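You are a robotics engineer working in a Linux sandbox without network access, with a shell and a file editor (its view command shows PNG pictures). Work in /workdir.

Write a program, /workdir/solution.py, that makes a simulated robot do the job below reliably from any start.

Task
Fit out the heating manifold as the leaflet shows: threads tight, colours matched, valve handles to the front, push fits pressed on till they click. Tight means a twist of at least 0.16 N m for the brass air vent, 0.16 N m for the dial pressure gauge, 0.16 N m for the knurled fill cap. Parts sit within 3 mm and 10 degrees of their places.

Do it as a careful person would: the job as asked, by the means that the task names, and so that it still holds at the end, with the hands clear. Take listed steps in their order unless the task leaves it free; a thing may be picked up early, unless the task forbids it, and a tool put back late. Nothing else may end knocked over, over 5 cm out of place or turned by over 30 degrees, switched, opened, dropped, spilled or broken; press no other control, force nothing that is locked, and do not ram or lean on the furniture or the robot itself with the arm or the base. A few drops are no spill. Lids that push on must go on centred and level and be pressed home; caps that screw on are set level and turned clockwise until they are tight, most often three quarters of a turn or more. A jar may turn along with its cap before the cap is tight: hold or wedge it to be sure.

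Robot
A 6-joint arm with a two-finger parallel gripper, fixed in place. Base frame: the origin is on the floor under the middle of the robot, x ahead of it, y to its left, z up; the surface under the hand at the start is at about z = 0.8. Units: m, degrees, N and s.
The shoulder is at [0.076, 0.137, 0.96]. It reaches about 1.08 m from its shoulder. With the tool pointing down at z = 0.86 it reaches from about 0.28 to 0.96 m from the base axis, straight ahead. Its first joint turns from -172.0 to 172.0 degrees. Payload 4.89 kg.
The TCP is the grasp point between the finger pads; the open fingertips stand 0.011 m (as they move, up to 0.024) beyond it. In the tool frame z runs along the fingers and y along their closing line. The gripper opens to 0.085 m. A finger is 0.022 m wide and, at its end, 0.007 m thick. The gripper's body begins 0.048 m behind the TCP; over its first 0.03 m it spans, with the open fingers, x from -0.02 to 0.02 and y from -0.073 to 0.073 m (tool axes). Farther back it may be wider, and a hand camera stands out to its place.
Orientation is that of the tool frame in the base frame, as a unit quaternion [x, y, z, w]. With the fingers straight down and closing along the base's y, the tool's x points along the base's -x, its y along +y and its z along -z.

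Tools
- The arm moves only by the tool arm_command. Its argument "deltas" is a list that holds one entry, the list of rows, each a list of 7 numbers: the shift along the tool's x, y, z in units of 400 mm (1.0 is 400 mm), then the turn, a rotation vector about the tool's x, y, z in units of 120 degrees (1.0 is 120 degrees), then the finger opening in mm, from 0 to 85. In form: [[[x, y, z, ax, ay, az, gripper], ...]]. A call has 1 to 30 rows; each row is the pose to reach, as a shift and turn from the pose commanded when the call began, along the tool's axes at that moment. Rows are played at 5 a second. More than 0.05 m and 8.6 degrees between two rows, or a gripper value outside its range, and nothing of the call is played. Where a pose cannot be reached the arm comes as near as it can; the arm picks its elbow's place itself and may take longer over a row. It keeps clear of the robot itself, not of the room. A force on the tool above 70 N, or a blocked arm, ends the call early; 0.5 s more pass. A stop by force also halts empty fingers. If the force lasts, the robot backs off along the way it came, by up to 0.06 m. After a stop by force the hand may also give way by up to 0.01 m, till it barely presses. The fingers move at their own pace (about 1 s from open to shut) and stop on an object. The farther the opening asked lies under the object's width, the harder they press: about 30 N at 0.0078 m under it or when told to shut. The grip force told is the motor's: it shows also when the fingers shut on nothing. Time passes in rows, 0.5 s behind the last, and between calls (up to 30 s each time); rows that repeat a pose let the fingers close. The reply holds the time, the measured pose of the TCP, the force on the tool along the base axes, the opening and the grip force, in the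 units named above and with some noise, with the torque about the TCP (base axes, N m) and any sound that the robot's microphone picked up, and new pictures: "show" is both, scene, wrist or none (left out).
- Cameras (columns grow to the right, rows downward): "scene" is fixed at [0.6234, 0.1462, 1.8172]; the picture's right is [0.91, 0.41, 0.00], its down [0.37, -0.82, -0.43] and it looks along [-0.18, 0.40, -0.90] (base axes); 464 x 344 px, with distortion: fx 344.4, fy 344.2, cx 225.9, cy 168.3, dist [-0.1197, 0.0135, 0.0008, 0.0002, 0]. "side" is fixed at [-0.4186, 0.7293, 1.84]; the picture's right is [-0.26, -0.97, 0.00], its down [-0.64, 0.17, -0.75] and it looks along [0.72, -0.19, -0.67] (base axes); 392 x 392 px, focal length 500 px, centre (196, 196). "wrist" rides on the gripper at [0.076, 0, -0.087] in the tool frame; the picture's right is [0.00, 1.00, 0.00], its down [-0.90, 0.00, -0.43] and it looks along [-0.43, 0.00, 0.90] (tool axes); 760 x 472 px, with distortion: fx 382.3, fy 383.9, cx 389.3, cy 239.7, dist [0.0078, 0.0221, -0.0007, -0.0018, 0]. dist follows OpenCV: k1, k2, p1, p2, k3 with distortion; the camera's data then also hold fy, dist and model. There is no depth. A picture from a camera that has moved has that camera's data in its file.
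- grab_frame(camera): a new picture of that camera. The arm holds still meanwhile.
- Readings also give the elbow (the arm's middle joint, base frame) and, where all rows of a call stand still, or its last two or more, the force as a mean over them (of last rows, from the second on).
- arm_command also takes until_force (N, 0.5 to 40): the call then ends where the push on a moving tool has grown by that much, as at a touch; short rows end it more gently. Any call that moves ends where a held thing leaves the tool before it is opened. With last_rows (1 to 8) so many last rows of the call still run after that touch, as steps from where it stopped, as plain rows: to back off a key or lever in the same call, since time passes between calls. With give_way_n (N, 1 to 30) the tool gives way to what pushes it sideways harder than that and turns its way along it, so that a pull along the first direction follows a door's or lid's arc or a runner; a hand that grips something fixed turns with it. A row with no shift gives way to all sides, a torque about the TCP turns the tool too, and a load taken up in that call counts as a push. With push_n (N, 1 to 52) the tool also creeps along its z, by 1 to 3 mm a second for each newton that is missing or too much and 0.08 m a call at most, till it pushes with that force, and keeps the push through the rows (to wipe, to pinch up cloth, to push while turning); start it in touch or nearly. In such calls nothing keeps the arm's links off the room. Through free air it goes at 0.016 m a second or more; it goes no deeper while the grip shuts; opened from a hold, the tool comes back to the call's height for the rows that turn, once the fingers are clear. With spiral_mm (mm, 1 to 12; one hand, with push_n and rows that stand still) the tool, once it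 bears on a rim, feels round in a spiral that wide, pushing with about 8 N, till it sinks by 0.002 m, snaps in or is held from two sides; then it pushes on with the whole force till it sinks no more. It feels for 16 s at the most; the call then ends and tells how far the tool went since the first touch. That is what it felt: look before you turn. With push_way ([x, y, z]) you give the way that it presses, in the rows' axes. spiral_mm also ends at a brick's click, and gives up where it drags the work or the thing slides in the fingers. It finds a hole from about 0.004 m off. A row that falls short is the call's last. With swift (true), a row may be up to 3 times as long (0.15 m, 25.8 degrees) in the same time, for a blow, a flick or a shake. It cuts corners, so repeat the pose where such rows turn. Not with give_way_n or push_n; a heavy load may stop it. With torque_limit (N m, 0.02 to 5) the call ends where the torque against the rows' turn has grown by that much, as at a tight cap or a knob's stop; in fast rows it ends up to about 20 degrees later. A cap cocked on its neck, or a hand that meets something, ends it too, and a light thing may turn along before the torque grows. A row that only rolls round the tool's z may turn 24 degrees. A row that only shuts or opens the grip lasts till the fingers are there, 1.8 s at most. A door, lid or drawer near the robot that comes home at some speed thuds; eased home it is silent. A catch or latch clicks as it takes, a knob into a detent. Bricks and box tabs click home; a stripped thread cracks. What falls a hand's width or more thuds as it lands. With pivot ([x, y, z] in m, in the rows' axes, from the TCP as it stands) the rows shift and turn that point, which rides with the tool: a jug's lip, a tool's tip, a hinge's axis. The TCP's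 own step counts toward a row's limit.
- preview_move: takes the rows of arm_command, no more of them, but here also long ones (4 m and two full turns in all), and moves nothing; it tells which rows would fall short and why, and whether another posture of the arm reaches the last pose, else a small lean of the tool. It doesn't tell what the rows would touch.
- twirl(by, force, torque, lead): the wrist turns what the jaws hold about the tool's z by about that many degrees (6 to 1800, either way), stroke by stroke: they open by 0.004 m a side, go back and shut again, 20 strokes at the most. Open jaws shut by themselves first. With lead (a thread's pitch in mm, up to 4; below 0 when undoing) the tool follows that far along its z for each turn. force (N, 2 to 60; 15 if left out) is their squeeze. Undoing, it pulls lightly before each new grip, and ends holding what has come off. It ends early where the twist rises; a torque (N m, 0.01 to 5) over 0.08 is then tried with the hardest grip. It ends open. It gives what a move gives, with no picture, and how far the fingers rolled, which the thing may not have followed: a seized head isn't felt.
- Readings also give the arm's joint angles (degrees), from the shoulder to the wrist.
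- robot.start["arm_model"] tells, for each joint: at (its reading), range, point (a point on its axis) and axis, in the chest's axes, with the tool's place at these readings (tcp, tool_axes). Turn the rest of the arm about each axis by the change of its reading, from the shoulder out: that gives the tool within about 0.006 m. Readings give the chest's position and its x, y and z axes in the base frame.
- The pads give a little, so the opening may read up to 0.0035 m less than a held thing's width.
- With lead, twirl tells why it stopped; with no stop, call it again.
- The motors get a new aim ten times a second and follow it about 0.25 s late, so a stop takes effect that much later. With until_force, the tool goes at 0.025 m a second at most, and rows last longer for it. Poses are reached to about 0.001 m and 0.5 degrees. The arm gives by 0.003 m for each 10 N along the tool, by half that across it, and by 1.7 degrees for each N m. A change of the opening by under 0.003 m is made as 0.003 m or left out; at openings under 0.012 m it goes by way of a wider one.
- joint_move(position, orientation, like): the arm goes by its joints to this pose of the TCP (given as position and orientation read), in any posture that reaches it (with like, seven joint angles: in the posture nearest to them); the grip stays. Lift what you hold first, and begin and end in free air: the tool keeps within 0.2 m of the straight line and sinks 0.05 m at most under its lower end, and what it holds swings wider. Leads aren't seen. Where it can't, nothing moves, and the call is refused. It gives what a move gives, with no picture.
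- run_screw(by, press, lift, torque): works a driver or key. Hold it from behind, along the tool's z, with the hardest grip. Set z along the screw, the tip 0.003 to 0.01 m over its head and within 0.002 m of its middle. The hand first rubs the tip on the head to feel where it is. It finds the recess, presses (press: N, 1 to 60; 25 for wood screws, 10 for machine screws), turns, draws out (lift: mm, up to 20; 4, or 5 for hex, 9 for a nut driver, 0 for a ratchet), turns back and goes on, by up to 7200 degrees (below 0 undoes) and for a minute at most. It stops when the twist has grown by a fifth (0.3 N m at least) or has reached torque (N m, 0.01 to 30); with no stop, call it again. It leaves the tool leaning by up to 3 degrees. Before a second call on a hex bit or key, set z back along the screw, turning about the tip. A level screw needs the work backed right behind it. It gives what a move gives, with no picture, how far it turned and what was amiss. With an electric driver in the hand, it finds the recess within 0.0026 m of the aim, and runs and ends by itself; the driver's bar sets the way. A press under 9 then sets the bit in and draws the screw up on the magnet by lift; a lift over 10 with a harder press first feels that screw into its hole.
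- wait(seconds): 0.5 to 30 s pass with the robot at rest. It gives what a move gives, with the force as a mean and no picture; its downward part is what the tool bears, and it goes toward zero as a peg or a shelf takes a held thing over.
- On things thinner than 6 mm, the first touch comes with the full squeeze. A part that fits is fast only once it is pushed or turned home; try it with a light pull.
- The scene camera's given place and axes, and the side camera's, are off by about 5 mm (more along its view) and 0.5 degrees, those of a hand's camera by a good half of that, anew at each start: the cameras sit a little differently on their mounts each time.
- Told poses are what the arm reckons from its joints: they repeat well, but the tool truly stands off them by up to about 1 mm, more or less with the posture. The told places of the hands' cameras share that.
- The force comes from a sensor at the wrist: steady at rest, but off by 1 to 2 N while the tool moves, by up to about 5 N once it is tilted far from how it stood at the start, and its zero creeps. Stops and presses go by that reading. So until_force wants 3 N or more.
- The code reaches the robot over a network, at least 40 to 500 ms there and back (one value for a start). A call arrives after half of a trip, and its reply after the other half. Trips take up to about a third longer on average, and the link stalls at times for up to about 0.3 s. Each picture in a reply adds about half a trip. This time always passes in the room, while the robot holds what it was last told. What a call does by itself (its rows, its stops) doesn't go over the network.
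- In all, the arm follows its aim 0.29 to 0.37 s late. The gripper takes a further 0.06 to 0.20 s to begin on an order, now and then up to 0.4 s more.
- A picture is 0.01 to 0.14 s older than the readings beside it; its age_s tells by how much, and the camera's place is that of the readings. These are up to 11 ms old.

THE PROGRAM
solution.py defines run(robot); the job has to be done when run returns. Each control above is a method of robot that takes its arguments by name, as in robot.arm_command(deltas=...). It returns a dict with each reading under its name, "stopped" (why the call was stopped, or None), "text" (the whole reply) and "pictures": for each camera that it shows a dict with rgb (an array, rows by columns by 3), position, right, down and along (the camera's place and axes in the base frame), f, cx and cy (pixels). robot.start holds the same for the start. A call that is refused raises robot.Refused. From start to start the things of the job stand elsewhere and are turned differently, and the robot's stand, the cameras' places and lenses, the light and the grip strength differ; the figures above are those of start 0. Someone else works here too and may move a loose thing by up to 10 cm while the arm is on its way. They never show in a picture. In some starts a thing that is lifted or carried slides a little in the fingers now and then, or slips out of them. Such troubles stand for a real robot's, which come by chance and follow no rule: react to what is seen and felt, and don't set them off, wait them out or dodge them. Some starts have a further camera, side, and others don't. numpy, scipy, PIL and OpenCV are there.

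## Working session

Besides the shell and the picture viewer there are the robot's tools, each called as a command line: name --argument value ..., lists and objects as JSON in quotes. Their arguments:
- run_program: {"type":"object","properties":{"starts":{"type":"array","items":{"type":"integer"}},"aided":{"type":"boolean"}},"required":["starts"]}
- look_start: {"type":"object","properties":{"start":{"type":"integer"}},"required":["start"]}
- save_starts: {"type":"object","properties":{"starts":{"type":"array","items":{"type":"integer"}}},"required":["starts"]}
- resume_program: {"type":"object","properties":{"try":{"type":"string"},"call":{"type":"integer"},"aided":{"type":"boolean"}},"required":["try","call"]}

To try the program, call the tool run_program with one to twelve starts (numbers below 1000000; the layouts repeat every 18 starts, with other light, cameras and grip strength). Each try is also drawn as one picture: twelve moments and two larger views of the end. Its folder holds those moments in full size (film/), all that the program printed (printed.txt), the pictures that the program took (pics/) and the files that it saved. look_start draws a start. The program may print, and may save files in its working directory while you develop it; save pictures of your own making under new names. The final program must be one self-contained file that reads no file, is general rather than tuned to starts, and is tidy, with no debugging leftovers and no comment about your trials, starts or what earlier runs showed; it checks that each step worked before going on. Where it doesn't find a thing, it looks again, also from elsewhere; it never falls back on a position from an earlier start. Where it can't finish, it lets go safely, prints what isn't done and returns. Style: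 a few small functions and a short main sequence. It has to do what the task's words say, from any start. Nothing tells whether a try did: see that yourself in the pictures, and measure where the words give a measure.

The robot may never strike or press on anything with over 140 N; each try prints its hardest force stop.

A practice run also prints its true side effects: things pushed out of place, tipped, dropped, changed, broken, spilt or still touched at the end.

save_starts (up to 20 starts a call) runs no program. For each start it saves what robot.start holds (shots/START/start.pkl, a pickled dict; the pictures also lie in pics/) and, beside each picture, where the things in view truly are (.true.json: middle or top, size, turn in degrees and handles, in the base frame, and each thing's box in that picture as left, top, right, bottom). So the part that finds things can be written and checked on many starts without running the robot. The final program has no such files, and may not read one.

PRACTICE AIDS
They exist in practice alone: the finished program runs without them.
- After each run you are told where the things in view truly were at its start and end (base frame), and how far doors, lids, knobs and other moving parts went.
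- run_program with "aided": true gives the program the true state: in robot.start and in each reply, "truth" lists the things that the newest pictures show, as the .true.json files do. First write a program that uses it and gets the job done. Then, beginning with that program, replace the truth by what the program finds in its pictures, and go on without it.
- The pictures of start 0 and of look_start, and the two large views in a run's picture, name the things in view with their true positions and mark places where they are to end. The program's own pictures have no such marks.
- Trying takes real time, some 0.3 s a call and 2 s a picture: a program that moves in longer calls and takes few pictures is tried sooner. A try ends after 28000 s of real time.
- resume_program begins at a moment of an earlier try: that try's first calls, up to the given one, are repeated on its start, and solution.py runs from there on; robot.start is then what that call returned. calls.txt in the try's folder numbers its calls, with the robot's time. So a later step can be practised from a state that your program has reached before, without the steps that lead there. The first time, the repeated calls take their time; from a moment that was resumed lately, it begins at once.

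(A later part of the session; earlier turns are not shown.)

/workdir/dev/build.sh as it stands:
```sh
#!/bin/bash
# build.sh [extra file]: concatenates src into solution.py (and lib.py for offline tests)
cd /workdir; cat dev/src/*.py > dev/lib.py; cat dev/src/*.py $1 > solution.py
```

```bash
cd /workdir; cat dev/src/50_cloud* dev/src/60_motion* dev/src/70_plan*
```

```text
# ---------------------------------------------------------------- what stands in the way

class DepthMap:
    """Depths from two views, in a camera at the first one whose rows run along the line between them."""
    FOCAL, SIZE = 380.0, np.array([800, 500])

    def __init__(self, first, second):
        base = origin(second.camera) - origin(first.camera)
        along = axis(first.camera) + axis(second.camera)
        self.camera = frame(origin(first.camera), base, along - unit(base) * dot(along, unit(base)))
        rays = np.dstack([*(np.indices(self.SIZE[::-1])[::-1] - self.SIZE[::-1, None, None][::-1] / 2) / self.FOCAL,
                          np.ones(self.SIZE[::-1])]) @ self.camera[:3, :3].T
        pixels = [view.project(origin(view.camera) + rays) for view in (first, second)]
        nearest = 16 * int(self.FOCAL * norm(base) / 0.16 / 16 + 1)
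        left, right = (np.pad(sample(view.rgb, at), ((0, 0), (nearest, 0), (0, 0)))
                       for view, at in zip((first, second), pixels))
        matcher = cv2.StereoSGBM_create(0, nearest, 5, P1=300, P2=2400, disp12MaxDiff=1, preFilterCap=31,
                                        uniquenessRatio=12, speckleWindowSize=30, speckleRange=1)
        disparity = matcher.compute(left, right)[:, nearest:] / 16
        self.depth = self.FOCAL * norm(base) / np.maximum(disparity, 1)
        points = origin(self.camera) + rays * self.depth[..., None]
        good = (disparity > 8) & (sample(first.free, pixels[0]) * sample(second.free, second.project(points)) > 0)
        self.depth, self.points = np.float32(self.depth * good), thinned(points[good], 0.003)

    def compare(self, points):
        """Which points this map confirms, and which it sees through."""
        seen = local(self.camera, points)
        pixels = np.round(seen[:, :2] / np.maximum(seen[:, 2:], 0.01) * self.FOCAL + self.SIZE / 2)
        depth = sample(self.depth, pixels)
        return abs(depth - seen[:, 2]) < 0.02 * seen[:, 2] ** 2, depth - seen[:, 2] > 0.03 * seen[:, 2] ** 2


def thinned(points, cell):
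    return points[np.unique(np.int64(points // cell) @ [1 << 24, 1 << 12, 1], return_index=True)[1]]


def point_cloud(views, bench):
    """Points on whatever stands on the bench, as far as several pairs of views agree on them."""
    maps = [DepthMap(a, b) for a, b in zip(views, views[1:]) if 0.03 < norm(origin(a.camera) - origin(b.camera)) < 0.2]
    points = np.vstack([depths.points for depths in maps])
    points = points[(points[:, 2] > floor_under(bench, points, 0.005) + 0.007) & (norm(points - origin(bench)) < 0.75)]
    points = thinned(points, 0.003)
    confirmed, refuted = np.sum([depths.compare(points) for depths in maps], 0)
    low = points[:, 2] < floor_under(bench, points) + 0.02
    return points[confirmed >= 2 + low * (1 + 2 * refuted) + ~low * refuted // 3]


class Room:
    """What the arm must keep clear of: the bench top and a cloud of points on the things that stand on it."""

    def __init__(self, bench, points):
        self.bench, self.fine, self.coarse = bench, cKDTree(points), cKDTree(thinned(points, 0.01))

    def gaps(self, centres, radii):
        """How far each set of balls stays from the things (up to 0.03), and from the bench top."""
        things, radii = 0.03, 1.12 * radii
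        for tree, some in ((self.fine, radii < 0.015), (self.coarse, radii >= 0.015)):
            distances = tree.query(centres[..., some, :], distance_upper_bound=radii[some].max() + 0.03)[0]
            things = np.minimum(things, (distances - radii[some]).min(-1))
        return things, (centres[..., 2] - radii - floor_under(self.bench, centres, 0.004)).min(-1)


# ---------------------------------------------------------------- moving

CAMERA_AT, CAMERA_ALONG = np.array([0.076, 0, -0.087]), unit(np.array([-0.43, 0, 0.90]))
NO_BALLS = np.zeros((0, 4))


class Arm:
    """The robot's calls, in terms of poses."""

    def __init__(self, robot):
        self.robot, self.reply = robot, robot.start
        self.base = np.add(robot.start["chest position"], robot.start["arm_model"]["point"][0])
        self.opening = min(self.width, 85 * MM)
        self.mount, self.balance = np.eye(4), 0.0
        self.load, self.heard = NO_BALLS, ""

    @property
    def pose(self):
        pose = shift(self.reply["position"])
        pose[:3, :3] = Rotation.from_quat(self.reply["orientation"]).as_matrix()
        return pose

    @property
    def joints(self):
        return np.delete(self.reply["joint angles"], 2)

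    @property
    def width(self):
        return self.reply["gripper_width"]

    def rows(self, steps, **options):
        """Plays shifts and turns, given in the tool's axes."""
        scale = np.repeat([1 / 0.4, 3 / (2 * np.pi)], 3)
        rows = [[*(six * scale).tolist(), round(self.opening / MM, 2)] for six in steps]
        return self.note(self.robot.arm_command(deltas=[rows], **options))

    def note(self, reply):
        self.reply, self.heard = reply, self.heard + str(reply.get("heard", ""))
        return reply

    def hold(self, count=2, **options):
        return self.rows(np.zeros((count, 6)), **options)

    def grip(self, opening):
        self.opening = float(np.clip(opening, 0, 85 * MM))
        self.hold(2)

    def follow(self, poses, **options):
        """Goes through the poses; tells whether it came to the end of them."""
        for first in range(0, len(poses), 30):
            if self.rows([step_between(self.pose, pose) for pose in poses[first:first + 30]], **options)["stopped"]:
                return False
        return True

    def move(self, goal, pace=0.02, **options):
        """Goes straight to the goal, so many metres a row."""
        way = step_between(self.pose, goal)
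        count = int(max(norm(way[:3]) / pace, norm(way[3:]) / np.radians(6))) + 1
        return self.follow(self.pose @ step(np.outer(np.arange(1, count + 1) / count, way)), **options)

    def look(self):
        return View(self.hold(1, show="wrist")["pictures"]["wrist"], self.mount, self.balance, self.pose, self.width)

    def gaps(self, room, joints, opening=None):
        balls = hand_balls(self.width if opening is None else opening)
        return room.gaps(*arm_balls(self.base, joints, np.vstack([balls, self.load])))

    def withdrawn(self, joints, back, height, inward):
        """The joints after drawing back along the tool, then up to a height and toward the base, as reach allows."""
        pose = links_at(self.base, joints)[3] @ shift(-back * Z)
        outward = unit((origin(pose) - self.base) * [1, 1, 0])
        moves = max(height - pose[2, 3], 0) * Z - np.outer(inward + np.arange(0, 0.3, 0.02), outward)
        return next((one for one in joints_for(self.base, shift(moves) @ pose) if np.isfinite(one[0])), joints)

    def ways(self, start, end, level):
        """Ways from joints to joints as lists of stops, from the straight one to long detours."""
        yield [start, end]
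        for back, inward in ((0, 0), (0, 0.14), (0.1, 0), (0.1, 0.14)):
            for height in level + np.arange(0.1, 0.41, 0.06):
                out, home = ([joints, self.withdrawn(joints, back, 0, 0), self.withdrawn(joints, back, height, 0),
                              self.withdrawn(joints, back, height, inward)] for joints in (start, end))
                yield out + home[::-1]

    def spaced(self, stops, paces):
        """Joint angles from stop to stop, so many metres apart along the tool's way as paces say."""
        fine = np.vstack([np.linspace(a, b, max(600 // len(stops), 8)) for a, b in zip(stops, stops[1:])])
        poses = links_at(self.base, fine)[3]
        turns = np.maximum(*(angle(axis(poses[1:], k), axis(poses[:-1], k)) for k in (0, 2)))
        lengths = np.maximum(norm(np.diff(origin(poses), axis=0)), turns * 0.006)
        effort = np.r_[0, np.cumsum(lengths / np.interp(np.linspace(0, 1, len(lengths)), np.linspace(0, 1, len(paces)), paces))]
        marks = np.linspace(0, effort[-1], int(effort[-1]) + 2)
        return np.stack([np.interp(marks, effort, angles) for angles in fine.T], -1)

    def travel(self, room, goal):
        """Goes to the goal by the best of several ways over and round the things in the room, slowly near them."""
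        end, best = joints_for(self.base, goal), (np.inf,)
        if np.isnan(end[0]):
            raise Trouble("a pose is out of reach")
        for stops in self.ways(self.joints, end, origin(room.bench)[2]):
            way = self.spaced(stops, [0.015])
            gaps = np.minimum(*self.gaps(room, way))
            along = 0.015 * np.minimum(np.arange(len(way)), np.arange(len(way))[::-1])
            risk = (np.maximum(np.minimum(0.025, min(gaps[0], gaps[-1]) + 0.25 * along) - gaps, 0) ** 2).sum() * 3e5
            best = min(best, (len(way) + risk, way, gaps), key=lambda one: one[0])
            if risk < 1:
                break
        _, way, gaps = best
        options = {"until_force": 8} if gaps.min() < 2 * MM else {}
        if not self.follow(links_at(self.base, self.spaced(way, np.clip(gaps * 1.5, 0.012, 0.04))[1:])[3], **options):
            raise Trouble("the arm was stopped on its way")
        if norm(step_between(self.pose, goal) * np.repeat([1, 0.1], 3)) > 0.008:
            raise Trouble("the arm did not get to its goal")

    def visit(self, room, target, distance, yaw=0, lean=0):
        """Takes a picture of the target, from nearer the base or farther away if the place asked for is no good."""
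        wish = (shift(target - origin(room.bench)) @ room.bench @ turn(Z, yaw) @ DOWN @ turn(Y, lean))
        across = unit(np.cross(target - self.base, Z))
        tips, extras = grid(np.arange(0, 46, 5), np.arange(0, 0.21, 0.04)).T
        poses = (shift(target) @ turn(across, tips) @ shift(-target) @ wish
                 @ shift(-CAMERA_AT - np.outer(distance + extras, CAMERA_ALONG)))
        joints = joints_for(self.base, poses)
        for index in np.argsort(tips + 400 * extras):
            if np.isfinite(joints[index, 0]) and min(self.gaps(room, joints[index])) > 0.02:
                self.travel(room, poses[index])
                return [self.look()]
        return []


# ---------------------------------------------------------------- choosing a grasp

AZIMUTHS = turn(Z, np.arange(0, 360, 15))
SPARE, SQUEEZE = 9 * MM, 10 * MM  # how much wider than a part the fingers open, and how much narrower they shut
APPROACH, LIFT, HOVER = 0.06, 0.045, 0.03


def grasps_on(shape):
    """Tool poses in the part's frame, by kind of hold and by azimuth, and how poor a hold each gives."""
    tip, line = tip_length(2 * shape.radius), np.arange(*shape.hold, MM)
    leans, heights, bites = grid(np.arange(-135, 136, 15), np.arange(line[-1] + 0.003, line[0] - 0.004, -0.004), [0.0025, 0.007]).T
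    holds = shift(np.outer(heights, Z)) @ frame(0 * X, X, -Z) @ turn(Y, leans) @ shift(np.outer(bites - tip, Z))
    x, _, z = np.moveaxis(local(holds, np.outer(line, Z)), -1, 0)
    on_pads = (abs(x) < 0.011) & (z < tip) & (z > tip - 0.037)
    contact = np.maximum(on_pads.sum(-1), 1)
    lever = abs(on_pads @ line / contact - shape.length / 2)
    costs = (15 + 300 * lever) / contact + abs(leans) / 45 + (leans != 0) * (0.5 + 0.001 / bites)
    grasps = AZIMUTHS @ holds[contact > 6, None]
    x, y, z = np.moveaxis(local(grasps, shape.skin), -1, 0)
    in_the_way = ((abs(x) < 0.0125) & (z < tip + 1.5 * MM) & (abs(y) > shape.radius + MM)) | (z < -0.035)
    return grasps, np.where(in_the_way.any(-1), np.inf, costs[contact > 6, None])


def path_costs(arm, room, paths, opening, wanted=True):
    """How risky each path of tool poses is; infinite where it is out of reach, blocked or not wanted."""
    joints = joints_for(arm.base, paths)
    possible, risk = np.isfinite(joints).all((-1, -2)) & wanted, np.zeros(paths.shape[:-3])
    for index in range(paths.shape[-3]):
        if possible.any():
            things, floor = arm.gaps(room, joints[possible][:, index], opening)
            risk[possible] = np.maximum(risk[possible], 8 * np.exp(-things / 0.003) + 2 * np.exp(-floor / 0.002))
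            possible[possible] = (things > -1.5 * MM) & (floor > 0.5 * MM)
    stretch = np.exp((JOINT_LIMITS[0] - joints) / 10) + np.exp((joints - JOINT_LIMITS[1]) / 10)
    return np.where(possible, risk + stretch.max(-2).sum(-1), np.inf)


def pick_costs(arm, room, shape, pose, grasps, costs):
    """The costs of the grasps, with the risk of reaching in and lifting the part from this pose."""
    tools = (pose @ grasps)[..., None, :, :]
    paths = np.concatenate([tools @ shift(np.outer([0, 0.2, 0.5, 1], -APPROACH * Z)), shift(LIFT * Z) @ tools], -3)
    return costs + path_costs(arm, room, paths, 2 * shape.radius + SPARE, np.isfinite(costs))


def place_costs(arm, room, shape, pose, grasps, rise, wanted):
    """The risk of setting the part down at this pose from so high above it."""
    paths = shift(np.outer([0, 0.5, 1], rise * Z)) @ (pose @ grasps)[..., None, :, :]
    return path_costs(arm, room, paths, 2 * shape.radius + SPARE, wanted)


def best_transfer(arm, room, shape, grasps, picks, goal, rise, spin):
    """The cost, the grasp and the goal of the best way to take a part to a goal, turned about its axis if spin."""
    if not spin:
        costs = picks + place_costs(arm, room, shape, goal, grasps, rise, np.isfinite(picks))
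        best = np.unravel_index(np.argmin(costs), costs.shape)
        return costs[best], grasps[best], goal
    places = place_costs(arm, room, shape, goal, grasps, rise, np.isfinite(picks).any(1)[:, None])
    places += angle(axis(goal @ grasps, 0), -axis(room.bench, 1)) / 300
    costs = picks[:, :, None] + places[:, None]
    hold, taken, put = np.unravel_index(np.argmin(costs), costs.shape)
    return costs[hold, taken, put], grasps[hold, taken], goal @ AZIMUTHS[put] @ np.linalg.inv(AZIMUTHS[taken])
```

```bash
cd /workdir; cat dev/src/80_job*; cat dev/dbg.py
```

```text
# ---------------------------------------------------------------- the job

TABLE_HEIGHT = 0.8
CALIBRATION_ANGLES = [(0, 0), (0, -25), (55, 0), (110, 10), (0, 20), (-55, 0), (-110, 10)]  # yaw, lean
SURVEY_STOPS = np.array([-0.38, -0.29, -0.17, -0.07, 0.06, 0.15, 0.27, 0.37])  # uneven, as the ports repeat evenly
TWIST = 0.22  # N m; 0.16 counts as tight
PITCH = 1.3  # mm


class Bench:
    """What is known of the workplace: the manifold's pose, the parts, and points on everything else."""

    def __init__(self, pose):
        self.pose, self.parts, self.clutter, self.touched, self.doubted = pose, leaflet(), np.zeros((0, 3)), [], []

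    def at(self, x, y, z=0.0):
        return origin(self.pose @ shift([x, y, z]))

    def port(self, part, height):
        """The part's pose over its port with its foot at this height and its handle to the front."""
        return self.pose @ shift([PORTS[part.port], 0, height]) @ turn(Z, -90)

    def room(self, without=None):
        skins = [place(part.pose, part.shape.skin) for part in self.parts if part.pose is not None and part is not without]
        return Room(self.pose, np.vstack([self.clutter, *self.touched, place(self.pose, manifold_skin()), *skins]))


def find_manifold(arm):
    """Spots the manifold, swinging the arm aside for new pictures if need be, and calibrates the hand camera on it."""
    first = arm.joints
    for swing in (0, 30, -30, 60, -60):
        if swing:
            arm.follow(links_at(arm.base, arm.spaced([arm.joints, first + [swing, 0, 0, 0, 0, 0]], [0.03]))[3])
            arm.hold(show="both")
        score, rough = max((spot_manifold(View(picture), TABLE_HEIGHT - TABLE)
                            for picture in arm.reply["pictures"].values()), key=lambda found: found[0])
        if score > 0.6:
            bench = Bench(rough)
            views = [view for yaw, lean in CALIBRATION_ANGLES
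                     for view in arm.visit(bench.room(), bench.at(0, -0.02, 0.03), 0.33, yaw, lean)]
            bench.pose, arm.mount = calibrate(views, rough)
            arm.balance = board_tone(views, bench.pose)
            return bench
    raise Trouble("the manifold was not found")


def survey(arm, bench):
    """Looks over the whole bench, from a little elsewhere each time, for the loose parts and for all else."""
    arm.grip(0)
    room, stops = bench.room(), SURVEY_STOPS + RANDOM.uniform(-0.02, 0.02)
    views = [view for x in stops for view in arm.visit(room, bench.at(x, -0.1), 0.46, 0, 14)]
    views += [view for x in stops[::-1] for view in arm.visit(room, bench.at(x, 0.03, 0.06), 0.47, 0, -14)]
    loose = [part for part in bench.parts if not part.in_port]
    for shape in dict.fromkeys(part.shape for part in loose):
        alike = [part for part in loose if part.shape is shape]
        fits = [(quality - 0.3 * sum(norm(middle_of(shape, pose) - spot) < 0.01 for spot in bench.doubted), pose)
                for quality, pose in search(views, bench.pose, shape, len(alike))]
        poses = [pose for quality, pose in distinct(shape, fits) if quality > shape.sure - 0.2]
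        for part in alike:
            part.pose = poses.pop(0) if poses else None
    points = point_cloud(views, bench.pose)
    at = local(bench.pose, points)
    points = points[(abs(at[:, 0]) > 0.175) | (abs(at[:, 1]) > 0.035)]
    for part in bench.parts:
        if part.pose is not None:
            points = points[~part.shape.contains(local(part.pose, points), 0.008)]
    bench.clutter = points


def straightened(shape, pose):
    """The pose, set quite upright if it nearly is."""
    top = pose @ shift(shape.hold[1] * Z)
    return frame(origin(top), axis(top, 0)) @ shift(-shape.hold[1] * Z) if angle(axis(pose), Z) < 4 else pose


def inspect(arm, bench, part):
    """Measures a loose part from near by. Returns the views."""
    if part.pose is None:
        raise Trouble("it was not found")
    shape, middle = part.shape, middle_of(part.shape, part.pose)
    arm.grip(85 * MM)
    views = []
    for yaw in (-50, 50, 0, -110, 110):
        views += best_views(arm.visit(bench.room(), middle, 0.2, yaw), middle)
        if len(views) < 2:
            continue
        stances = np.array([shift(-origin(part.pose)) @ part.pose] * 3)
        quality, pose = settle(views, shape, [part.pose, *guesses_near(views, bench.pose, shape, middle, stances)[1]])
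        if quality < shape.sure + 0.1:
            quality, pose = settle(views, shape, [pose, *guesses_near(views, bench.pose, shape, middle, toppled(shape))[1]])
        if quality > shape.sure:
            part.pose = straightened(shape, settle(views, shape, [pose])[1])
            return views
        if quality < shape.sure - 0.2:
            break
    bench.doubted.append(middle)
    part.pose = None
    raise Trouble("it is not where it was seen")


def free_spot(arm, bench, part):
    """A place on the board's front strip, away from all things and within easy reach."""
    spots = place(bench.pose, grid(np.arange(-0.28, 0.29, 0.01), np.arange(-0.135, -0.105, 0.01), [BOARD]))
    gaps = bench.room(part).fine.query(spots + 0.02 * Z)[0]
    return spots[np.argmax(np.minimum(gaps, 0.075) - 0.1 * abs(norm(spots - arm.base) - 0.55))]


def plan(arm, bench, part):
    """How to take the part and where to: over its port, or else to a free spot from where that can be done.

    Returns the grasp, the goal and whether the goal is the port.
    """
    shape, room = part.shape, bench.room(part)
    grasps, costs = grasps_on(shape)

    def to_port(picks):
        return best_transfer(arm, room, shape, grasps, picks, bench.port(part, part.ready),
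                             part.entry - part.ready + HOVER, shape.handle is None)

    picks = pick_costs(arm, room, shape, part.pose, grasps, costs)
    cost, grasp, goal = to_port(picks)
    options = [(cost, grasp, goal, True)]
    if cost > 9:
        spot, lying = free_spot(arm, bench, part), shift(-middle_of(shape, part.pose)) @ part.pose
        stances = [(turn(Z, yaw) @ lying, False) for yaw in range(0, 360, 45)]
        for stance, spin in stances + [(np.eye(4), True)] * int(shape.profile[:3, 1].max() > 0.01):
            rest = shift(spot - place(stance, shape.skin)[:, 2].min() * Z) @ stance
            first, grasp, goal = best_transfer(arm, room, shape, grasps, picks, rest, HOVER, spin)
            if np.isfinite(first):
                second = to_port(pick_costs(arm, room, shape, goal, grasps, costs))[0]
                options.append((first + min(second, 30) / 2 + 1, grasp, goal, False))
    cost, *choice = min(options, key=lambda option: option[0])
    if not np.isfinite(cost):
        raise Trouble("there is no way to take it")
    return choice


def pick(arm, bench, part, views, grasp):
    """Takes the part after a last look at it. Returns its pose in the tool's frame."""
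    shape, width = part.shape, 2 * part.shape.radius
    arm.travel(bench.room(), part.pose @ grasp @ shift(-APPROACH * Z))
    view = arm.look()
    quality, pose = settle([view], shape, [part.pose])
    if quality < shape.sure - 0.25 or norm(middle_of(shape, pose) - middle_of(shape, part.pose)) > 0.004:
        raise Trouble("it has moved")
    part.pose = straightened(shape, settle(views + [view], shape, [part.pose], (2, 2))[1])
    tool = part.pose @ grasp
    arm.grip(width + SPARE)
    arm.move(tool @ shift(-0.035 * Z))
    arm.move(tool, 0.004, until_force=4)
    if norm(origin(arm.pose) - origin(tool)) > 0.003:
        tips = grid([-0.008, 0, 0.008], np.array([-1, 1]) * (arm.width / 2 + 0.004), [tip_length(arm.width) + MM])
        bench.touched.append(place(arm.pose, tips))
        arm.move(tool @ shift(-APPROACH * Z))
        raise Trouble("the fingers met something on their way in")
    arm.grip(width - SQUEEZE)
    held = np.linalg.inv(grasp @ step(step_between(tool, arm.pose) * [1, 0, 1, 0, 1, 0]))
    if abs(arm.width + 1.5 * MM - width) > 0.004:
        arm.grip(width + SPARE)
        arm.move(tool @ shift(-APPROACH * Z))
        raise Trouble("the fingers did not get hold of it")
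    part.pose = None
    arm.load = np.c_[place(held, np.outer(np.linspace(0.2, 0.85, 4), shape.length * Z)), np.full(4, shape.radius)]
    arm.move(shift(LIFT * Z) @ tool, 0.008)
    return held


def check_hold(arm, part, held):
    """Looks at the part in the hand, where it may have slid. Returns its pose in the tool's frame."""
    shape, view = part.shape, arm.look()
    if arm.width < 2 * shape.radius - 0.006:
        raise Trouble("it slipped out of the fingers")
    pose = arm.pose @ held
    gripped = origin(pose) + axis(pose) * np.clip(dot(origin(arm.pose) + 0.015 * axis(arm.pose) - origin(pose), axis(pose)), *shape.hold)
    pivot, fits = frame(gripped, np.cross(axis(arm.pose, 1), axis(pose)), axis(pose)), []
    spread = [0.001, 0.0005, 0.002, 0.01, 0.04, 0 if shape.handle is None else 0.1]
    for slide in np.arange(0, 0.013, 0.002):
        fitted, _, support = fit([view], shape.outline, shift(-slide * Z) @ pose, pivot, spread, [5, 3, 2, 2])
        fits.append((support - 5 * slide, fitted))
    return np.linalg.inv(arm.pose) @ max(fits, key=lambda result: result[0])[1]


def let_go(arm, part, held):
    part.pose, arm.load = arm.pose @ held, NO_BALLS
    arm.grip(2 * part.shape.radius + SPARE)
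    arm.move(shift(HOVER * Z) @ arm.pose, 0.01)


def lay_down(arm, bench, part, held, goal):
    arm.travel(bench.room(), shift(HOVER * Z) @ goal @ np.linalg.inv(held))
    held = check_hold(arm, part, held)
    arm.move(shift(-0.004 * Z) @ goal @ np.linalg.inv(held), 0.002, until_force=3)
    let_go(arm, part, held)


def set_in(arm, bench, part, held, goal):
    """Lowers the part into its port, and feels for the way in if it stays on the rim."""
    def tool_at(height):
        return shift((height - part.ready) * Z) @ goal @ np.linalg.inv(held)

    def entered():
        return local(bench.pose, origin(arm.pose @ held)[None])[0, 2] < (part.entry + part.ready) / 2

    arm.travel(bench.room(), tool_at(part.entry + HOVER))
    for _ in range(3):
        held = check_hold(arm, part, held)
        arm.move(tool_at(part.entry + 0.006))
        arm.move(tool_at(part.ready - 0.004), 0.002, until_force=5)
        if not entered():
            arm.hold(push_n=8, spiral_mm=4, push_way=(-Z @ arm.pose[:3, :3]).tolist())
        if entered() or "snap" in arm.heard:
            part.in_port = True
            return let_go(arm, part, held)
        arm.move(tool_at(part.entry + HOVER), 0.01)
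    raise Trouble("it does not go into its port")


def screw_tight(arm, bench, part):
    """Turns the part from above until the twist has risen."""
    shape, room = part.shape, bench.room(part)
    top = bench.port(part, part.ready + max(shape.hold[0] + 0.005, shape.hold[1] - 0.016))
    tools = top @ AZIMUTHS @ frame(tip_length(2 * shape.radius) * Z, X, -Z)
    strokes = tools[:, None] @ turn(Z, np.arange(0, 121, 30))
    costs = path_costs(arm, room, strokes, 2 * shape.radius + 0.014)
    tool = tools[np.argmin(costs)]
    arm.grip(2 * shape.radius + SPARE)
    arm.travel(bench.room(), shift(HOVER * Z) @ tool)
    arm.move(tool, 0.004, until_force=4)
    rolled = 0
    for _ in range(4):
        reply = arm.note(arm.robot.twirl(by=720, force=15, torque=TWIST, lead=PITCH))
        rolled += reply["fingers rolled"]
        if reply["stopped"]:
            break
    arm.opening = arm.width
    arm.move(shift(HOVER * Z) @ arm.pose, 0.01)
    if not reply["stopped"] or rolled < 270:
        raise Trouble("its thread did not run home")


def press_home(arm, bench, part):
    """Presses on the part's top with shut fingers."""
    top = bench.port(part, part.ready + part.shape.length)
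    tools = top @ AZIMUTHS @ frame(0 * X, X, -Z) @ turn(X, np.array([[0], [-8], [8]])) @ shift(-tip_length(0) * Z)
    costs = path_costs(arm, bench.room(part), shift(np.outer([0, 0.02], Z)) @ tools[..., None, :, :], 0)
    costs += np.array([[0], [1], [1]]) + angle(axis(tools, 0), axis(arm.pose, 0)) / 200
    tool = tools[np.unravel_index(np.argmin(costs), costs.shape)]
    arm.travel(bench.room(), shift(0.02 * Z) @ tool)
    arm.grip(0)
    for force in (28, 38):
        arm.move(shift(-0.03 * Z) @ tool, 0.003, until_force=force)
        arm.move(shift(0.02 * Z) @ tool, 0.01)
        if "snap" in arm.heard:
            return
    raise Trouble("it did not click")


def verify(arm, bench, part):
    """Looks at the fitted part, and measures the manifold anew as it shifts a little in its cradle."""
    shape = part.shape
    part.pose = bench.port(part, part.seat)
    arm.grip(85 * MM)
    views = [view for yaw in (35, -35) for view in arm.visit(bench.room(), middle_of(shape, part.pose), 0.24, yaw, -15)]
    bench.pose = fit(views, manifold_outline, bench.pose, bench.pose, [MM, MM, 0.2 * MM, 0, 0, 0.003], [3, 2, 2])[0]
    quality, pose = settle(views, shape, [bench.port(part, part.seat), bench.port(part, part.ready)], (6, 4, 3, 2, 2))
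    error = step_between(bench.port(part, part.seat), pose)
    print("   verify", part.name, round(quality, 2), np.round(error * np.repeat([1e3, 57.3], 3), 1))
    part.done = True


def install(arm, bench, part):
    while not part.in_port:
        views = inspect(arm, bench, part)
        grasp, goal, to_port = plan(arm, bench, part)
        held = pick(arm, bench, part, views, grasp)
        arm.heard = ""
        (set_in if to_port else lay_down)(arm, bench, part, held, goal)
    (screw_tight if part.threaded else press_home)(arm, bench, part)
    verify(arm, bench, part)


def run(robot):
    arm = Arm(robot)
    bench = find_manifold(arm)
    survey(arm, bench)
    for part in bench.parts:
        for _ in range(3):
            try:
                install(arm, bench, part)
                break
            except Trouble as trouble:
                print(f"{part.name}: {trouble}")
                if len(arm.load) and arm.width > 0.012 and arm.reply["grasp_force"] > 5 and arm.width > 2 * part.shape.radius - 0.006:
                    print("still holding")
                    return
                arm.load = NO_BALLS
                if part.in_port:
                    break
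                survey(arm, bench)
    print("not done:", [part.name for part in bench.parts if not part.done])


# ======== development logging (not part of the solution)
import pickle, time as _time, traceback
np.set_printoptions(precision=1, suppress=True, linewidth=200)
META, STACK, LOG, G = [], [], open('log.txt', 'w'), {}
_print = print
def log(*a):
    _print('%6.1f' % (G['arm'].reply['time'] if 'arm' in G else 0), *a, file=LOG, flush=True)
def print(*a):
    log('PRINT', *a); _print(*a, flush=True)
def brief(r):
    return {k: r[k] for k in ('stopped', 'heard', 'force', 'gripper_width', 'grasp_force', 'fingers rolled', 'strokes', 'the tool went since the first touch') if r.get(k) is not None}
_init, _look, _note, _rows = Arm.__init__, Arm.look, Arm.note, Arm.rows
def init(self, robot):
    _init(self, robot); G['arm'] = self; G['n'] = 0; G['cpu'] = _time.process_time()
def look(self):
    v = _look(self)
    META.append(dict(tag=STACK[-1] if STACK else '', part=G.get('part'), tool=v.tool, opening=v.opening, truth=self.reply.get('truth'), time=self.reply['time'], mount=self.mount, balance=self.balance, call=G['n'],
                     bench=G['bench'].pose if 'bench' in G else None, pos=np.array(self.reply['pictures']['wrist']['position'])))
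    pickle.dump(META, open('meta.pkl', 'wb'))
    return v
def rows(self, steps, **o):
    G['opt'] = o
    return _rows(self, steps, **o)
def note(self, reply):
    G['n'] += 1; r = _note(self, reply); o = G.pop('opt', {'twirl': 1})
    if (o and 'show' not in o) or r['stopped'] or r.get('heard'):
        log('    #%d' % G['n'], o, 'tcp', local(G['bench'].pose, origin(self.pose)[None])[0] * 1e3 if 'bench' in G else '', 'roll %.0f' % self.joints[-1], brief(r))
    return r
Arm.__init__, Arm.look, Arm.note, Arm.rows = init, look, note, rows
def show(part, pose):
    if pose is None: return 'None'
    b = G['bench'].pose; m = middle_of(part.shape, pose)
    s = 'mid %s axis %s' % (local(b, m[None])[0] * 1e3, np.round(axis(pose) @ b[:3, :3], 2).tolist())
    c = origin(pose @ shift(part.shape.middle + (0.006 * X if part.shape.handle is not None else 0)))
    T = [t for t in (G['arm'].reply.get('truth') or (META[-1]['truth'] if META else None) or []) if 'size' in t and abs(t['size'][2] - part.shape.length) < 0.0015]
    if T:
        t = min(T, key=lambda t: norm(c - t['centre'])); s += ' | off truth %s tilt %.0f/%s yaw %s' % ((c - t['centre']) @ b[:3, :3] * 1e3, angle(axis(pose), Z), t['tilt'], t['yaw'])
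    return s
def wrap(name):
    f = globals()[name]
    def g(*a, **k):
        part = next((x for x in a if isinstance(x, Part)), None)
        for x in a:
            if isinstance(x, Bench): G['bench'] = x
        if part: G['part'] = part.name
        STACK.append(name); log('#%d' % G['n'], name, part.name if part else '', 'cpu %.0f' % (_time.process_time() - G['cpu']))
        try: r = f(*a, **k)
        finally: STACK.pop()
        arm = G['arm']
        if name == 'survey':
            pickle.dump((G['bench'].pose, G['bench'].clutter, [(p.name, p.pose) for p in G['bench'].parts]), open('survey%d.pkl' % G['n'], 'wb'))
            for p in G['bench'].parts:
                if not p.in_port: log('     ', p.name, show(p, p.pose))
        if name == 'inspect': log('     ', show(part, part.pose))
        if name == 'plan':
            g_, goal, port = r[0], r[1], r[2]
            log('      lean %.0f tip at %s to_port %s tool axis at goal %s' % (angle(axis(g_), -Z), origin(g_ @ shift(0.024 * Z)) * 1e3, port, np.round(axis(goal @ g_) @ G['bench'].pose[:3, :3], 2).tolist()))
        if name == 'pick': log('      width %.1f grip %.0f' % (arm.width * 1e3, arm.reply['grasp_force']))
        if name == 'check_hold':
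            log('      change', step_between(a[2], r) * np.repeat([1e3, 57.3], 3), 'width %.1f' % (arm.width * 1e3)); log('      before', show(part, arm.pose @ a[2])); log('      after ', show(part, arm.pose @ r))
        return r
    globals()[name] = g
for _n in 'find_manifold survey inspect plan pick check_hold let_go lay_down set_in screw_tight press_home verify'.split(): wrap(_n)
_settle = settle
def settle(views, shape, guesses, *a):
    r = _settle(views, shape, guesses, *a)
    if STACK and STACK[-1] != 'survey': log('      settle', len(views), len(guesses), '%.2f' % r[0])
    return r
_run = run
def run(robot):
    try: _run(robot)
    except Exception: print(traceback.format_exc()[-900:])
```

```bash
cd /workdir/dev; cat bench1.py; cat t5.py; cat data.py; nproc; free -m; ls ../runs; df -h /workdir | tail -1
```

```text
# candidates (true and false) from the survey views of all data sets, with features
from data import *
import lib,sys
from inst import shape_of
I=pickle.load(open('inst.pkl','rb'))
def feats(views,shape,pose):
    sup=fit(views,shape.outline,pose,pose,[1e-5]*6,[2])[2]
    out=[sup,colour_score(views,shape,pose)]
    for d in (0.003,0.007,0.014):
        a=b=0
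        for v in views:
            pts=place(pose,shape.skin); nr=shape.normals@pose[:3,:3].T
            rim=abs(dot(unit(pts-origin(v.camera)),nr))<0.25
            L,free=v.evidence(v.project(pts[rim]+nr[rim]*d),np.array([[0],[1]]))
            a+=(free*(L.max(0)>0)).sum(); b+=free.sum()
        out.append(a/max(b,1))
    return out
def one(run):
    V,bench=calibrated(run); S=[v for v in V if v.tag=='survey']; rows=[]
    names=sorted({k[1] for k in I if k[0]==run and any(w in k[1] for w in sys.argv[1:])})
    for n in names:
        shape=shape_of(n); T=[(p,t) for k,(p,t) in I.items() if k[0]==run and k[1]==n]
        t0=time.time(); fits=search(S,bench,shape,9); dt=time.time()-t0
        def true(pose): return any(norm(middle_of(shape,pose)-middle_of(shape,p))<0.012 for p,_ in T)
        for q,pose in fits:
            c=middle_of(shape,pose); near=best_views(S,c)
            if near: rows.append(dict(run=run,name=n,kind='hit' if true(pose) else 'false',pose=pose,at=local(bench,c[None])[0],q=q,f=feats(near,shape,pose),
                 err=min((norm(c-middle_of(shape,p)),angle(axis(p),axis(pose))) for p,_ in T)))
        for p,t in T:
            c=middle_of(shape,p); near=best_views(S,c); q,pose=settle(near,shape,[p])
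            rows.append(dict(run=run,name=n,kind='true',pose=pose,at=local(bench,c[None])[0],q=q,f=feats(near,shape,pose),tilt=t['tilt'],found=any(norm(middle_of(shape,x)-c)<0.012 for _,x in fits)))
    return rows
if __name__=='__main__':
    from multiprocessing import Pool
    rows=sum(Pool(2).map(one,RUNS,1),[])+[r for r in pickle.load(open('cands.pkl','rb')) if not any(w in r['name'] for w in sys.argv[1:])]; pickle.dump(rows,open('cands.pkl','wb'))
from data import *
R=pickle.load(open('cands.pkl','rb'))
def grp(n): return 'fill' if 'fill' in n else n.split()[-1]
for g in 'vent gauge fill valve tail cap'.split():
    rows=[r for r in R if grp(r['name'])==g]
    T=[r for r in rows if r['kind']=='true']; F=[r for r in rows if r['kind']=='false']; H=[r for r in rows if r['kind']=='hit']
    ft,ff=np.array([r['f'] for r in T]),np.array([r['f'] for r in F])
    print('==',g,len(T),'missed',[(r['run'][4:],r['name'][:6],r['tilt']) for r in T if not r['found']],'bad hits',[(r['run'][4:],round(r['q'],2),np.round(r['err'],3).tolist()) for r in H if r['err'][0]>0.005 or 20<r['err'][1]<(160 if g=='valve' else 181)][:6])
    print('  true min',ft.min(0),'med',np.median(ft,0))
    for w in ([1,.25,0,0,0],[1,.25,0,.3,0],[1,.25,0,.5,0],[1,.35,0,.3,.2],[1,.15,0,.3,.2]):
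        qt,qf=ft@w,ff@w
        print('  ',w,'true low',np.sort(qt)[:3],'med %.2f'%np.median(qt),'false high',np.sort(qf)[::-1][:4])
    w=[1,.25,0,.4,0]
    for r in sorted(F,key=lambda r:-np.dot(r['f'],w))[:3]: print('   false',r['run'][4:],r['name'][:6],np.round(r['at']*1e3),np.array(r['f']))
    for r in sorted(T,key=lambda r:np.dot(r['f'],w))[:2]: print('   true ',r['run'][4:],r['name'][:6],np.round(r['at']*1e3),np.array(r['f']),r['tilt'])
from lib import *
import pickle,json,glob,os,time
def load(run,mount=None,balance=0.0):
    d='/workdir/runs/'+run
    meta=pickle.load(open(d+'/meta.pkl','rb'))
    F=sorted(glob.glob(d+'/pics/*_wrist.png'),key=lambda f:int(os.path.basename(f).split('_')[0]))[1:]
    out=[]
    for m,f in zip(meta,F):
        p=json.load(open(f[:-4]+'.json')); assert abs(np.array(p['position'])-m['pos']).max()<1e-3,(f,)
        p['rgb']=cv2.imread(f)[...,::-1].copy()
        v=View(p,m.get('mount',mount) if mount is None else mount,m.get('balance',balance) if mount is None else balance,m['tool'],m['opening']); v.tag=m['tag'].replace('find_manifold','cal'); v.file=f; v.meta=m; v.raw=p['rgb']; out.append(v)
    return out
RUNS=['007_start14']+['008_start%d'%i for i in (3,5,7,9,10,12,13,22)]+['012_start%d'%i for i in (36,38,39,28,34,31,32,42,41,53)]
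def things(run): return pickle.load(open(f'/workdir/runs/{run}/things.pkl','rb'))
def calibrated(run):
    bench,mount=pickle.load(open(f'/workdir/runs/{run}/cal.pkl','rb'))
    V=load(run,mount); b=board_tone([v for v in V if v.tag=='cal'],bench)
    for v in V: v.tones-=b
    return V,bench
def yaw(T): return np.degrees(np.arctan2(T[1,0],T[0,0]))
np.set_printoptions(precision=3,suppress=True,linewidth=200)
def overlay(v,pts,centre=None,half=(110,110),sc=2,gain=1.0,col=(0,255,0)):
    im=cv2.resize(np.uint8(np.clip(v.raw[...,::-1]*gain,0,255)),None,fx=sc,fy=sc,interpolation=cv2.INTER_CUBIC)
    for q in v.project(pts): cv2.circle(im,tuple(int(x) for x in ((q+0.5)*sc-0.5)*16),9,col,-1,16,4)
    c=(v.project(centre)+0.5)*sc
    return cv2.getRectSubPix(im,(int(2*half[0]*sc),int(2*half[1]*sc)),(round(c[0])-0.5,round(c[1])-0.5))[::-1,::-1].copy()
def tile(ims,cols,name='a'):
    ims=list(ims)
    while len(ims)%cols: ims.append(np.zeros_like(ims[0]))
    cv2.imwrite(f'/workdir/v/{name}.png',np.vstack([np.hstack(ims[i:i+cols]) for i in range(0,len(ims),cols)]))
2
               total        used        free      shared  buff/cache   available
Mem:            3984         343        3223          13         641        3640
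Swap:              0           0           0
002_start1
003_start8
004_start8
005_start8
006_start8
007_start14
008_start10
008_start12
008_start13
008_start22
008_start3
008_start5
008_start7
008_start9
009_start1
009_start7
009_start8
012_start28
012_start31
012_start32
012_start34
012_start36
012_start38
012_start39
012_start41
012_start42
012_start53
/dev/vda        252G  2.3G   79G   3% /
```

```bash
cd /workdir/dev; ./build.sh dev/dbg.py; cp lib.py lib_snapshot.py; cd /workdir/dev; (OMP_NUM_THREADS=1 nohup python bench1.py vent gauge fill valve tail cap > b1.log 2>&1 &) ; sed -n 1,400p ../runs/009_start8/log.txt | cut -c1-230 | head -150
```

```text
   0.0 #0 find_manifold  cpu 0
  31.8 #14 survey  cpu 7
  78.9       air vent mid [-213.8  -92.9    7.1] axis [0.71, 0.7, 0.0] | off truth [-0.2  0.1 -2.8] tilt 90/90 yaw -1.0
  78.9       pressure gauge mid [-321.9  -64.5   15.5] axis [0.01, -0.03, 1.0] | off truth [-0.2 -0.4 -0.4] tilt 2/0 yaw -149.0
  78.9       fill cap mid [ 153.5 -121.7    3.5] axis [-0.01, -0.04, 1.0] | off truth [-0.6 -1.8  1.6] tilt 2/0 yaw 53.0
  78.9       red valve mid [-261.8    0.2   23.6] axis [0.0, -0.0, 1.0] | off truth [-0.  -0.5 -0.2] tilt 0/0 yaw -45.0
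  78.9       blue valve mid [-261.8   69.1   24.8] axis [-0.0, -0.0, 1.0] | off truth [ 0.5 -1.6  0.9] tilt 0/0 yaw -45.0
  78.9       yellow valve mid [-261.2  -67.9   24. ] axis [-0.02, -0.07, 1.0] | off truth [ 1.   1.4 -0.2] tilt 4/0 yaw -45.0
  78.9       red tail mid [254.   54.6  38.7] axis [0.01, 0.03, 1.0] | off truth [-1.3 -1.5 -0.2] tilt 2/0 yaw -45.0
  78.9       blue tail mid [254.2 -55.1  38.9] axis [0.0, 0.03, 1.0] | off truth [-1.  -0.9  0.1] tilt 2/0 yaw -45.0
  78.9       yellow tail mid [254.    0.5  37.7] axis [0.0, 0.03, 1.0] | off truth [-1.2 -0.5 -1.1] tilt 2/0 yaw -45.0
  78.9       cap on the red tail mid [ 289.1 -106.7    8.6] axis [-0.02, -0.04, 1.0] | off truth [-1.5 -1.6  1.8] tilt 3/0 yaw -102.0
  78.9       cap on the blue tail mid [ 166.3 -169.9    9.1] axis [-0.0, -0.01, 1.0] | off truth [-0.5 -1.9  2.2] tilt 1/0 yaw 31.0
  78.9       cap on the yellow tail mid [205.4 -90.7   8.9] axis [-0.02, -0.05, 1.0] | off truth [-1.1 -1.9  2.1] tilt 3/0 yaw 116.0
  78.9 #47 inspect air vent cpu 85
 119.8       settle 2 4 1.01
 119.8       settle 2 1 1.01
 119.8       mid [-213.4  -93.     9.3] axis [0.71, 0.7, -0.01] | off truth [ 0.2  0.  -0.6] tilt 91/90 yaw -1.0
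 119.8 #52 plan air vent cpu 86
 119.8       lean 60 tip at [-2.4 -0.6 39.6] to_port True tool axis at goal [-0.43, 0.75, -0.5]
 119.8 #52 pick air vent cpu 87
 126.7       settle 1 1 0.88
 126.7       settle 3 1 0.96
 132.7     #57 {'until_force': 4} tcp [-202.8  -77.2   26.8] roll 55 {'force': [0.1, -0.3, 0.2], 'gripper_width': 0.0407, 'grasp_force': 0.0}
 136.2       width 31.7 grip 31
 136.2 #59 set_in air vent cpu 87
 142.0 #60 check_hold air vent cpu 88
 142.9       change [-0.1 -0.6 -0.2  0.  -0.3  0. ] width 31.7
 142.9       before mid [-144.7   -0.9  126.6] axis [-0.0, -0.0, 1.0] | off truth [ 1.   0.2 -1.3] tilt 0/1 yaw -97.0
 142.9       after  mid [-145.3   -0.9  126.4] axis [-0.01, 0.0, 1.0] | off truth [ 0.4  0.3 -1.5] tilt 0/1 yaw -97.0
 146.5     #63 {'until_force': 5} tcp [-135.5  -15.4  112.1] roll -13 {'stopped': "stopped in row 8: the force on the tool changed by as much as was asked; the commanded pose now lies on the row's line, as far along as the tool go
 146.5 #63 let_go air vent cpu 88
 149.4 #65 screw_tight air vent cpu 88
 157.1     #68 {'until_force': 4} tcp [-145.     0.2  121.7] roll -62 {'force': [0.6, 0.5, 0.0], 'gripper_width': 0.0405, 'grasp_force': 0.1}
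 201.7     #69 {'twirl': 1} tcp [-144.4    0.6  120.2] roll 118 {'force': [0.4, -0.1, -0.2], 'gripper_width': 0.0475, 'grasp_force': 0.1, 'fingers rolled': 720.0, 'strokes': 5}
 254.8     #70 {'twirl': 1} tcp [-144.2    0.1  118.1] roll 118 {'force': [0.0, -0.1, 0.0], 'gripper_width': 0.0475, 'grasp_force': 0.1, 'fingers rolled': 720.0, 'strokes': 5}
 268.3     #71 {'twirl': 1} tcp [-144.3    0.2  118.4] roll 128 {'stopped': 'the twist at the wrist rose to the torque asked for', 'force': [0.2, -0.4, -0.4], 'gripper_width': 0.0475, 'grasp_force': 0.1, 'fingers rolled': 1.0, 'st
 269.7 #72 verify air vent cpu 88
 282.0       settle 2 2 0.96
 282.0 PRINT    verify air vent 0.96 [ 1.1  0.3 -0.2 -0.1 -0.7  0. ]
 282.0 #77 inspect pressure gauge cpu 89
 291.5       settle 2 4 1.17
 291.5       settle 2 1 1.21
 291.5       mid [-321.4  -64.9   16.9] axis [0.0, 0.0, 1.0] | off truth [ 0.3 -0.5  1.1] tilt 0/0 yaw -149.0
 291.5 #82 plan pressure gauge cpu 89
 291.5       lean 0 tip at [ 0.   0.  25.6] to_port True tool axis at goal [0.0, 0.0, -1.0]
 291.5 #82 pick pressure gauge cpu 91
 297.2       settle 1 1 1.47
 297.2       settle 3 1 1.26
 303.0     #87 {'until_force': 4} tcp [-320.5  -65.3   44.7] roll -58 {'force': [0.3, -0.1, -0.4], 'gripper_width': 0.0524, 'grasp_force': 0.1}
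 306.5       width 43.1 grip 32
 306.5 #89 set_in pressure gauge cpu 92
 311.2 #90 check_hold pressure gauge cpu 92
 312.2       change [ 0.5  0.3 -0.5  0.3  0.1 -0. ] width 43.1
 312.2       before mid [ 86.8  -0.5 115.4] axis [0.0, 0.0, 1.0] | off truth [0.6 0.7 1.6] tilt 0/1 yaw 124.0
 312.2       after  mid [ 86.3  -0.8 114.9] axis [-0.0, 0.01, 1.0] | off truth [0.1 0.4 1.2] tilt 0/1 yaw 124.0
 315.7     #93 {'until_force': 5} tcp [ 87.9  -0.6 110.5] roll -7 {'stopped': "stopped in row 7: the force on the tool changed by as much as was asked; the commanded pose now lies on the row's line, as far along as the tool got", 
 315.7 #93 let_go pressure gauge cpu 92
 318.8 #95 screw_tight pressure gauge cpu 92
 325.3     #98 {'until_force': 4} tcp [ 87.1   0.1 109.5] roll -66 {'force': [0.4, -0.2, -1.0], 'gripper_width': 0.0528, 'grasp_force': 0.2}
 371.7     #99 {'twirl': 1} tcp [ 87.6  -0.1 108.7] roll 114 {'force': [0.2, 0.3, -0.4], 'gripper_width': 0.064, 'grasp_force': 0.0, 'fingers rolled': 720.0, 'strokes': 5}
 434.4     #100 {'twirl': 1} tcp [ 87.4   0.1 108.7] roll 48 {'stopped': 'the twist at the wrist rose to the torque asked for', 'force': [0.0, -0.3, 0.1], 'gripper_width': 0.064, 'grasp_force': 0.0, 'fingers rolled': 670.0, 'strok
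 435.9 #101 verify pressure gauge cpu 92
 446.2       settle 2 2 1.04
 446.2 PRINT    verify pressure gauge 1.04 [ 0.5  0.4  1.1  0.5 -0.2 -0. ]
 446.2 #106 inspect fill cap cpu 93
 455.4       settle 2 4 1.26
 455.4       settle 2 1 1.25
 455.4       mid [ 154.  -120.7    3.1] axis [-0.0, 0.0, 1.0] | off truth [-0.3 -1.2  1.3] tilt 0/0 yaw 53.0
 455.4 #111 plan fill cap cpu 93
 455.4       lean 15 tip at [ 0.5 -1.7  6.3] to_port True tool axis at goal [-0.18, -0.18, -0.97]
 455.4 #111 pick fill cap cpu 94
 460.2       settle 1 1 1.10
 460.2       settle 3 1 1.18
 466.2     #116 {'until_force': 4} tcp [ 149.7 -121.6   23.9] roll -121 {'force': [-0.1, 0.4, -0.2], 'gripper_width': 0.0356, 'grasp_force': 0.1}
 469.9       width 26.0 grip 32
 469.9 #118 set_in fill cap cpu 94
 476.2 #119 check_hold fill cap cpu 94
 477.2       change [ 0.3 -1.1 -1.7 -1.4 -0.4 -0. ] width 26.0
 477.2       before mid [145.   -0.1 106.9] axis [-0.01, -0.0, 1.0] | off truth [ 1.3 -0.2  1.1] tilt 0/1 yaw -105.0
 477.2       after  mid [144.4  -0.7 105.1] axis [0.01, 0.02, 1.0] | off truth [ 0.7 -0.8 -0.7] tilt 1/1 yaw -105.0
 481.0     #122 {'until_force': 5} tcp [149.3   3.4  92.7] roll 30 {'stopped': "stopped in row 9: the force on the tool changed by as much as was asked; the commanded pose now lies on the row's line, as far along as the tool got",
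 481.0 #122 let_go fill cap cpu 94
 483.9 #124 screw_tight fill cap cpu 94
 489.6     #127 {'until_force': 4} tcp [144.9   0.1  91.7] roll 18 {'force': [-0.1, 0.1, -0.2], 'gripper_width': 0.0352, 'grasp_force': 0.0}
 542.5     #128 {'twirl': 1} tcp [145.7   0.4  88.9] roll 18 {'force': [0.3, -0.1, -0.6], 'gripper_width': 0.0407, 'grasp_force': 0.1, 'fingers rolled': 720.0, 'strokes': 6}
 580.4     #129 {'twirl': 1} tcp [145.6  -0.4  87.5] roll -32 {'stopped': 'the twist at the wrist rose to the torque asked for', 'force': [0.2, -0.3, -1.1], 'gripper_width': 0.0407, 'grasp_force': 0.0, 'fingers rolled': 357.0, 'st
 582.0 #130 verify fill cap cpu 94
 590.5       settle 2 2 1.02
 590.5 PRINT    verify fill cap 1.02 [ 0.7  0.6  0.2  1.6 -0.3  0. ]
 590.5 #135 inspect red valve cpu 95
 601.1       settle 2 3 0.86
 601.1       settle 2 1 0.85
 601.1       mid [-261.6    0.3   25. ] axis [-0.0, 0.0, 1.0] | off truth [-0.1 -0.3  1.1] tilt 0/0 yaw -45.0
 601.1 #140 plan red valve cpu 95
 601.1       lean 0 tip at [ 0.   0.  47.1] to_port True tool axis at goal [-0.0, 0.0, -1.0]
 601.1 #140 pick red valve cpu 97
 606.7       settle 1 1 0.84
 606.7       settle 3 1 0.83
 612.6     #145 {'until_force': 4} tcp [-262.     0.3   65.8] roll -83 {'force': [0.5, 0.1, -0.5], 'gripper_width': 0.0352, 'grasp_force': 0.0}
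 616.2       width 26.0 grip 33
 616.2 #147 set_in red valve cpu 97
 619.1 #148 check_hold red valve cpu 97
 620.0       change [-0.5 -0.3  0.1 -0.1  0.1  0.9] width 26.0
 620.0       before mid [-86.1   0.7 135. ] axis [0.01, -0.0, 1.0] | off truth [ 0.  -0.1  1.2] tilt 0/0 yaw -45.0
 620.0       after  mid [-86.4   1.1 135.1] axis [0.01, -0.0, 1.0] | off truth [-0.2  0.4  1.3] tilt 0/0 yaw -45.0
 623.8     #151 {'until_force': 5} tcp [-87.3  -0.2 142.5] roll -96 {'stopped': "stopped in row 8: the force on the tool changed by as much as was asked; the commanded pose now lies on the row's line, as far along as the tool got"
 626.3     #152 {'push_n': 8, 'spiral_mm': 4, 'push_way': [-0.003527900898965117, -0.005246878107526024, 0.9999800118929238]} tcp [-87.2  -0.2 136.4] roll -96 {'stopped': 'stopped in row 2: it sank and bears again, or is held from
 626.3 #152 let_go red valve cpu 97
 629.4 #154 press_home red valve cpu 97
 636.1     #157 {'until_force': 28} tcp [-87.2   0.2 141. ] roll -97 {'stopped': "stopped in row 16: the force on the tool changed by as much as was asked; the commanded pose now lies on the row's line, as far along as the tool go
 637.5 #158 verify red valve cpu 98
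 648.0       settle 2 2 0.78
 648.0 PRINT    verify red valve 0.78 [ 0.5  0.1  0.6 -0.2 -0.4 -0.9]
 648.0 #163 inspect blue valve cpu 98
 657.8       settle 2 3 0.79
 657.8       settle 2 1 0.80
 657.8       mid [-261.6   70.5   24.5] axis [-0.0, 0.0, 1.0] | off truth [ 0.7 -0.2  0.7] tilt 0/0 yaw -45.0
 657.8 #168 plan blue valve cpu 99
 657.8       lean 0 tip at [ 0.   0.  47.1] to_port True tool axis at goal [0.0, -0.0, -1.0]
 657.8 #168 pick blue valve cpu 100
 662.5       settle 1 1 0.84
 662.5       settle 3 1 0.81
 668.5     #173 {'until_force': 4} tcp [-261.8   69.9   65.3] roll -71 {'force': [0.2, -0.2, -0.2], 'gripper_width': 0.0352, 'grasp_force': 0.1}
 672.3       width 24.9 grip 29
 672.3 #175 set_in blue valve cpu 100
 685.1     #176 {'until_force': 8} tcp [-29.1  -0.3 176.7] roll -87 {'force': [0.1, -0.3, -2.2], 'gripper_width': 0.0249, 'grasp_force': 29.8}
 685.1 #176 check_hold blue valve cpu 100
 686.1       change [-0.6  0.3  0.3  0.   0.5 -1.1] width 24.9
 686.1       before mid [-29.   -0.2 136.1] axis [0.0, 0.0, 1.0] | off truth [-0.3 -0.5  1.3] tilt 0/1 yaw -45.0
 686.1       after  mid [-28.7   0.1 136.4] axis [0.0, -0.01, 1.0] | off truth [-0.1 -0.1  1.6] tilt 0/1 yaw -45.0
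 689.8     #179 {'until_force': 5} tcp [-29.3   0.2 142.2] roll -88 {'stopped': "stopped in row 9: the force on the tool changed by as much as was asked; the commanded pose now lies on the row's line, as far along as the tool got"
 693.4     #180 {'push_n': 8, 'spiral_mm': 4, 'push_way': [-0.0059581966204884755, -0.004062134050423664, 0.9999739991419716]} tcp [-29.4   0.4 135.9] roll -88 {'stopped': 'stopped in row 2: it sank and bears again, or is held fro
 693.4 #180 let_go blue valve cpu 101
 696.4 #182 press_home blue valve cpu 101
 703.1     #185 {'until_force': 28} tcp [-29.3   0.1 141.3] roll -87 {'stopped': "stopped in row 16: the force on the tool changed by as much as was asked; the commanded pose now lies on the row's line, as far along as the tool go
 704.5 #186 verify blue valve cpu 101
 714.5       settle 2 2 0.89
 714.5 PRINT    verify blue valve 0.89 [-0.7  0.3  1.1 -0.   1.1  0.1]
 714.5 #191 inspect yellow valve cpu 101
 723.9       settle 2 4 0.57
 723.9       settle 2 2 0.56
 723.9       settle 2 1 0.69
 723.9       mid [-261.6  -68.7   23.9] axis [-0.0, 0.0, 1.0] | off truth [0.2 0.3 0.2] tilt 0/0 yaw -45.0
 723.9 #196 plan yellow valve cpu 102
 723.9       lean 0 tip at [ 0.   0.  47.1] to_port True tool axis at goal [-0.0, -0.0, -1.0]
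 723.9 #196 pick yellow valve cpu 104
 729.3       settle 1 1 0.75
 729.3       settle 3 1 0.67
 735.3     #201 {'until_force': 4} tcp [-262.2  -68.2   64.8] roll -49 {'force': [0.2, -0.1, -0.5], 'gripper_width': 0.0356, 'grasp_force': 0.1}
```

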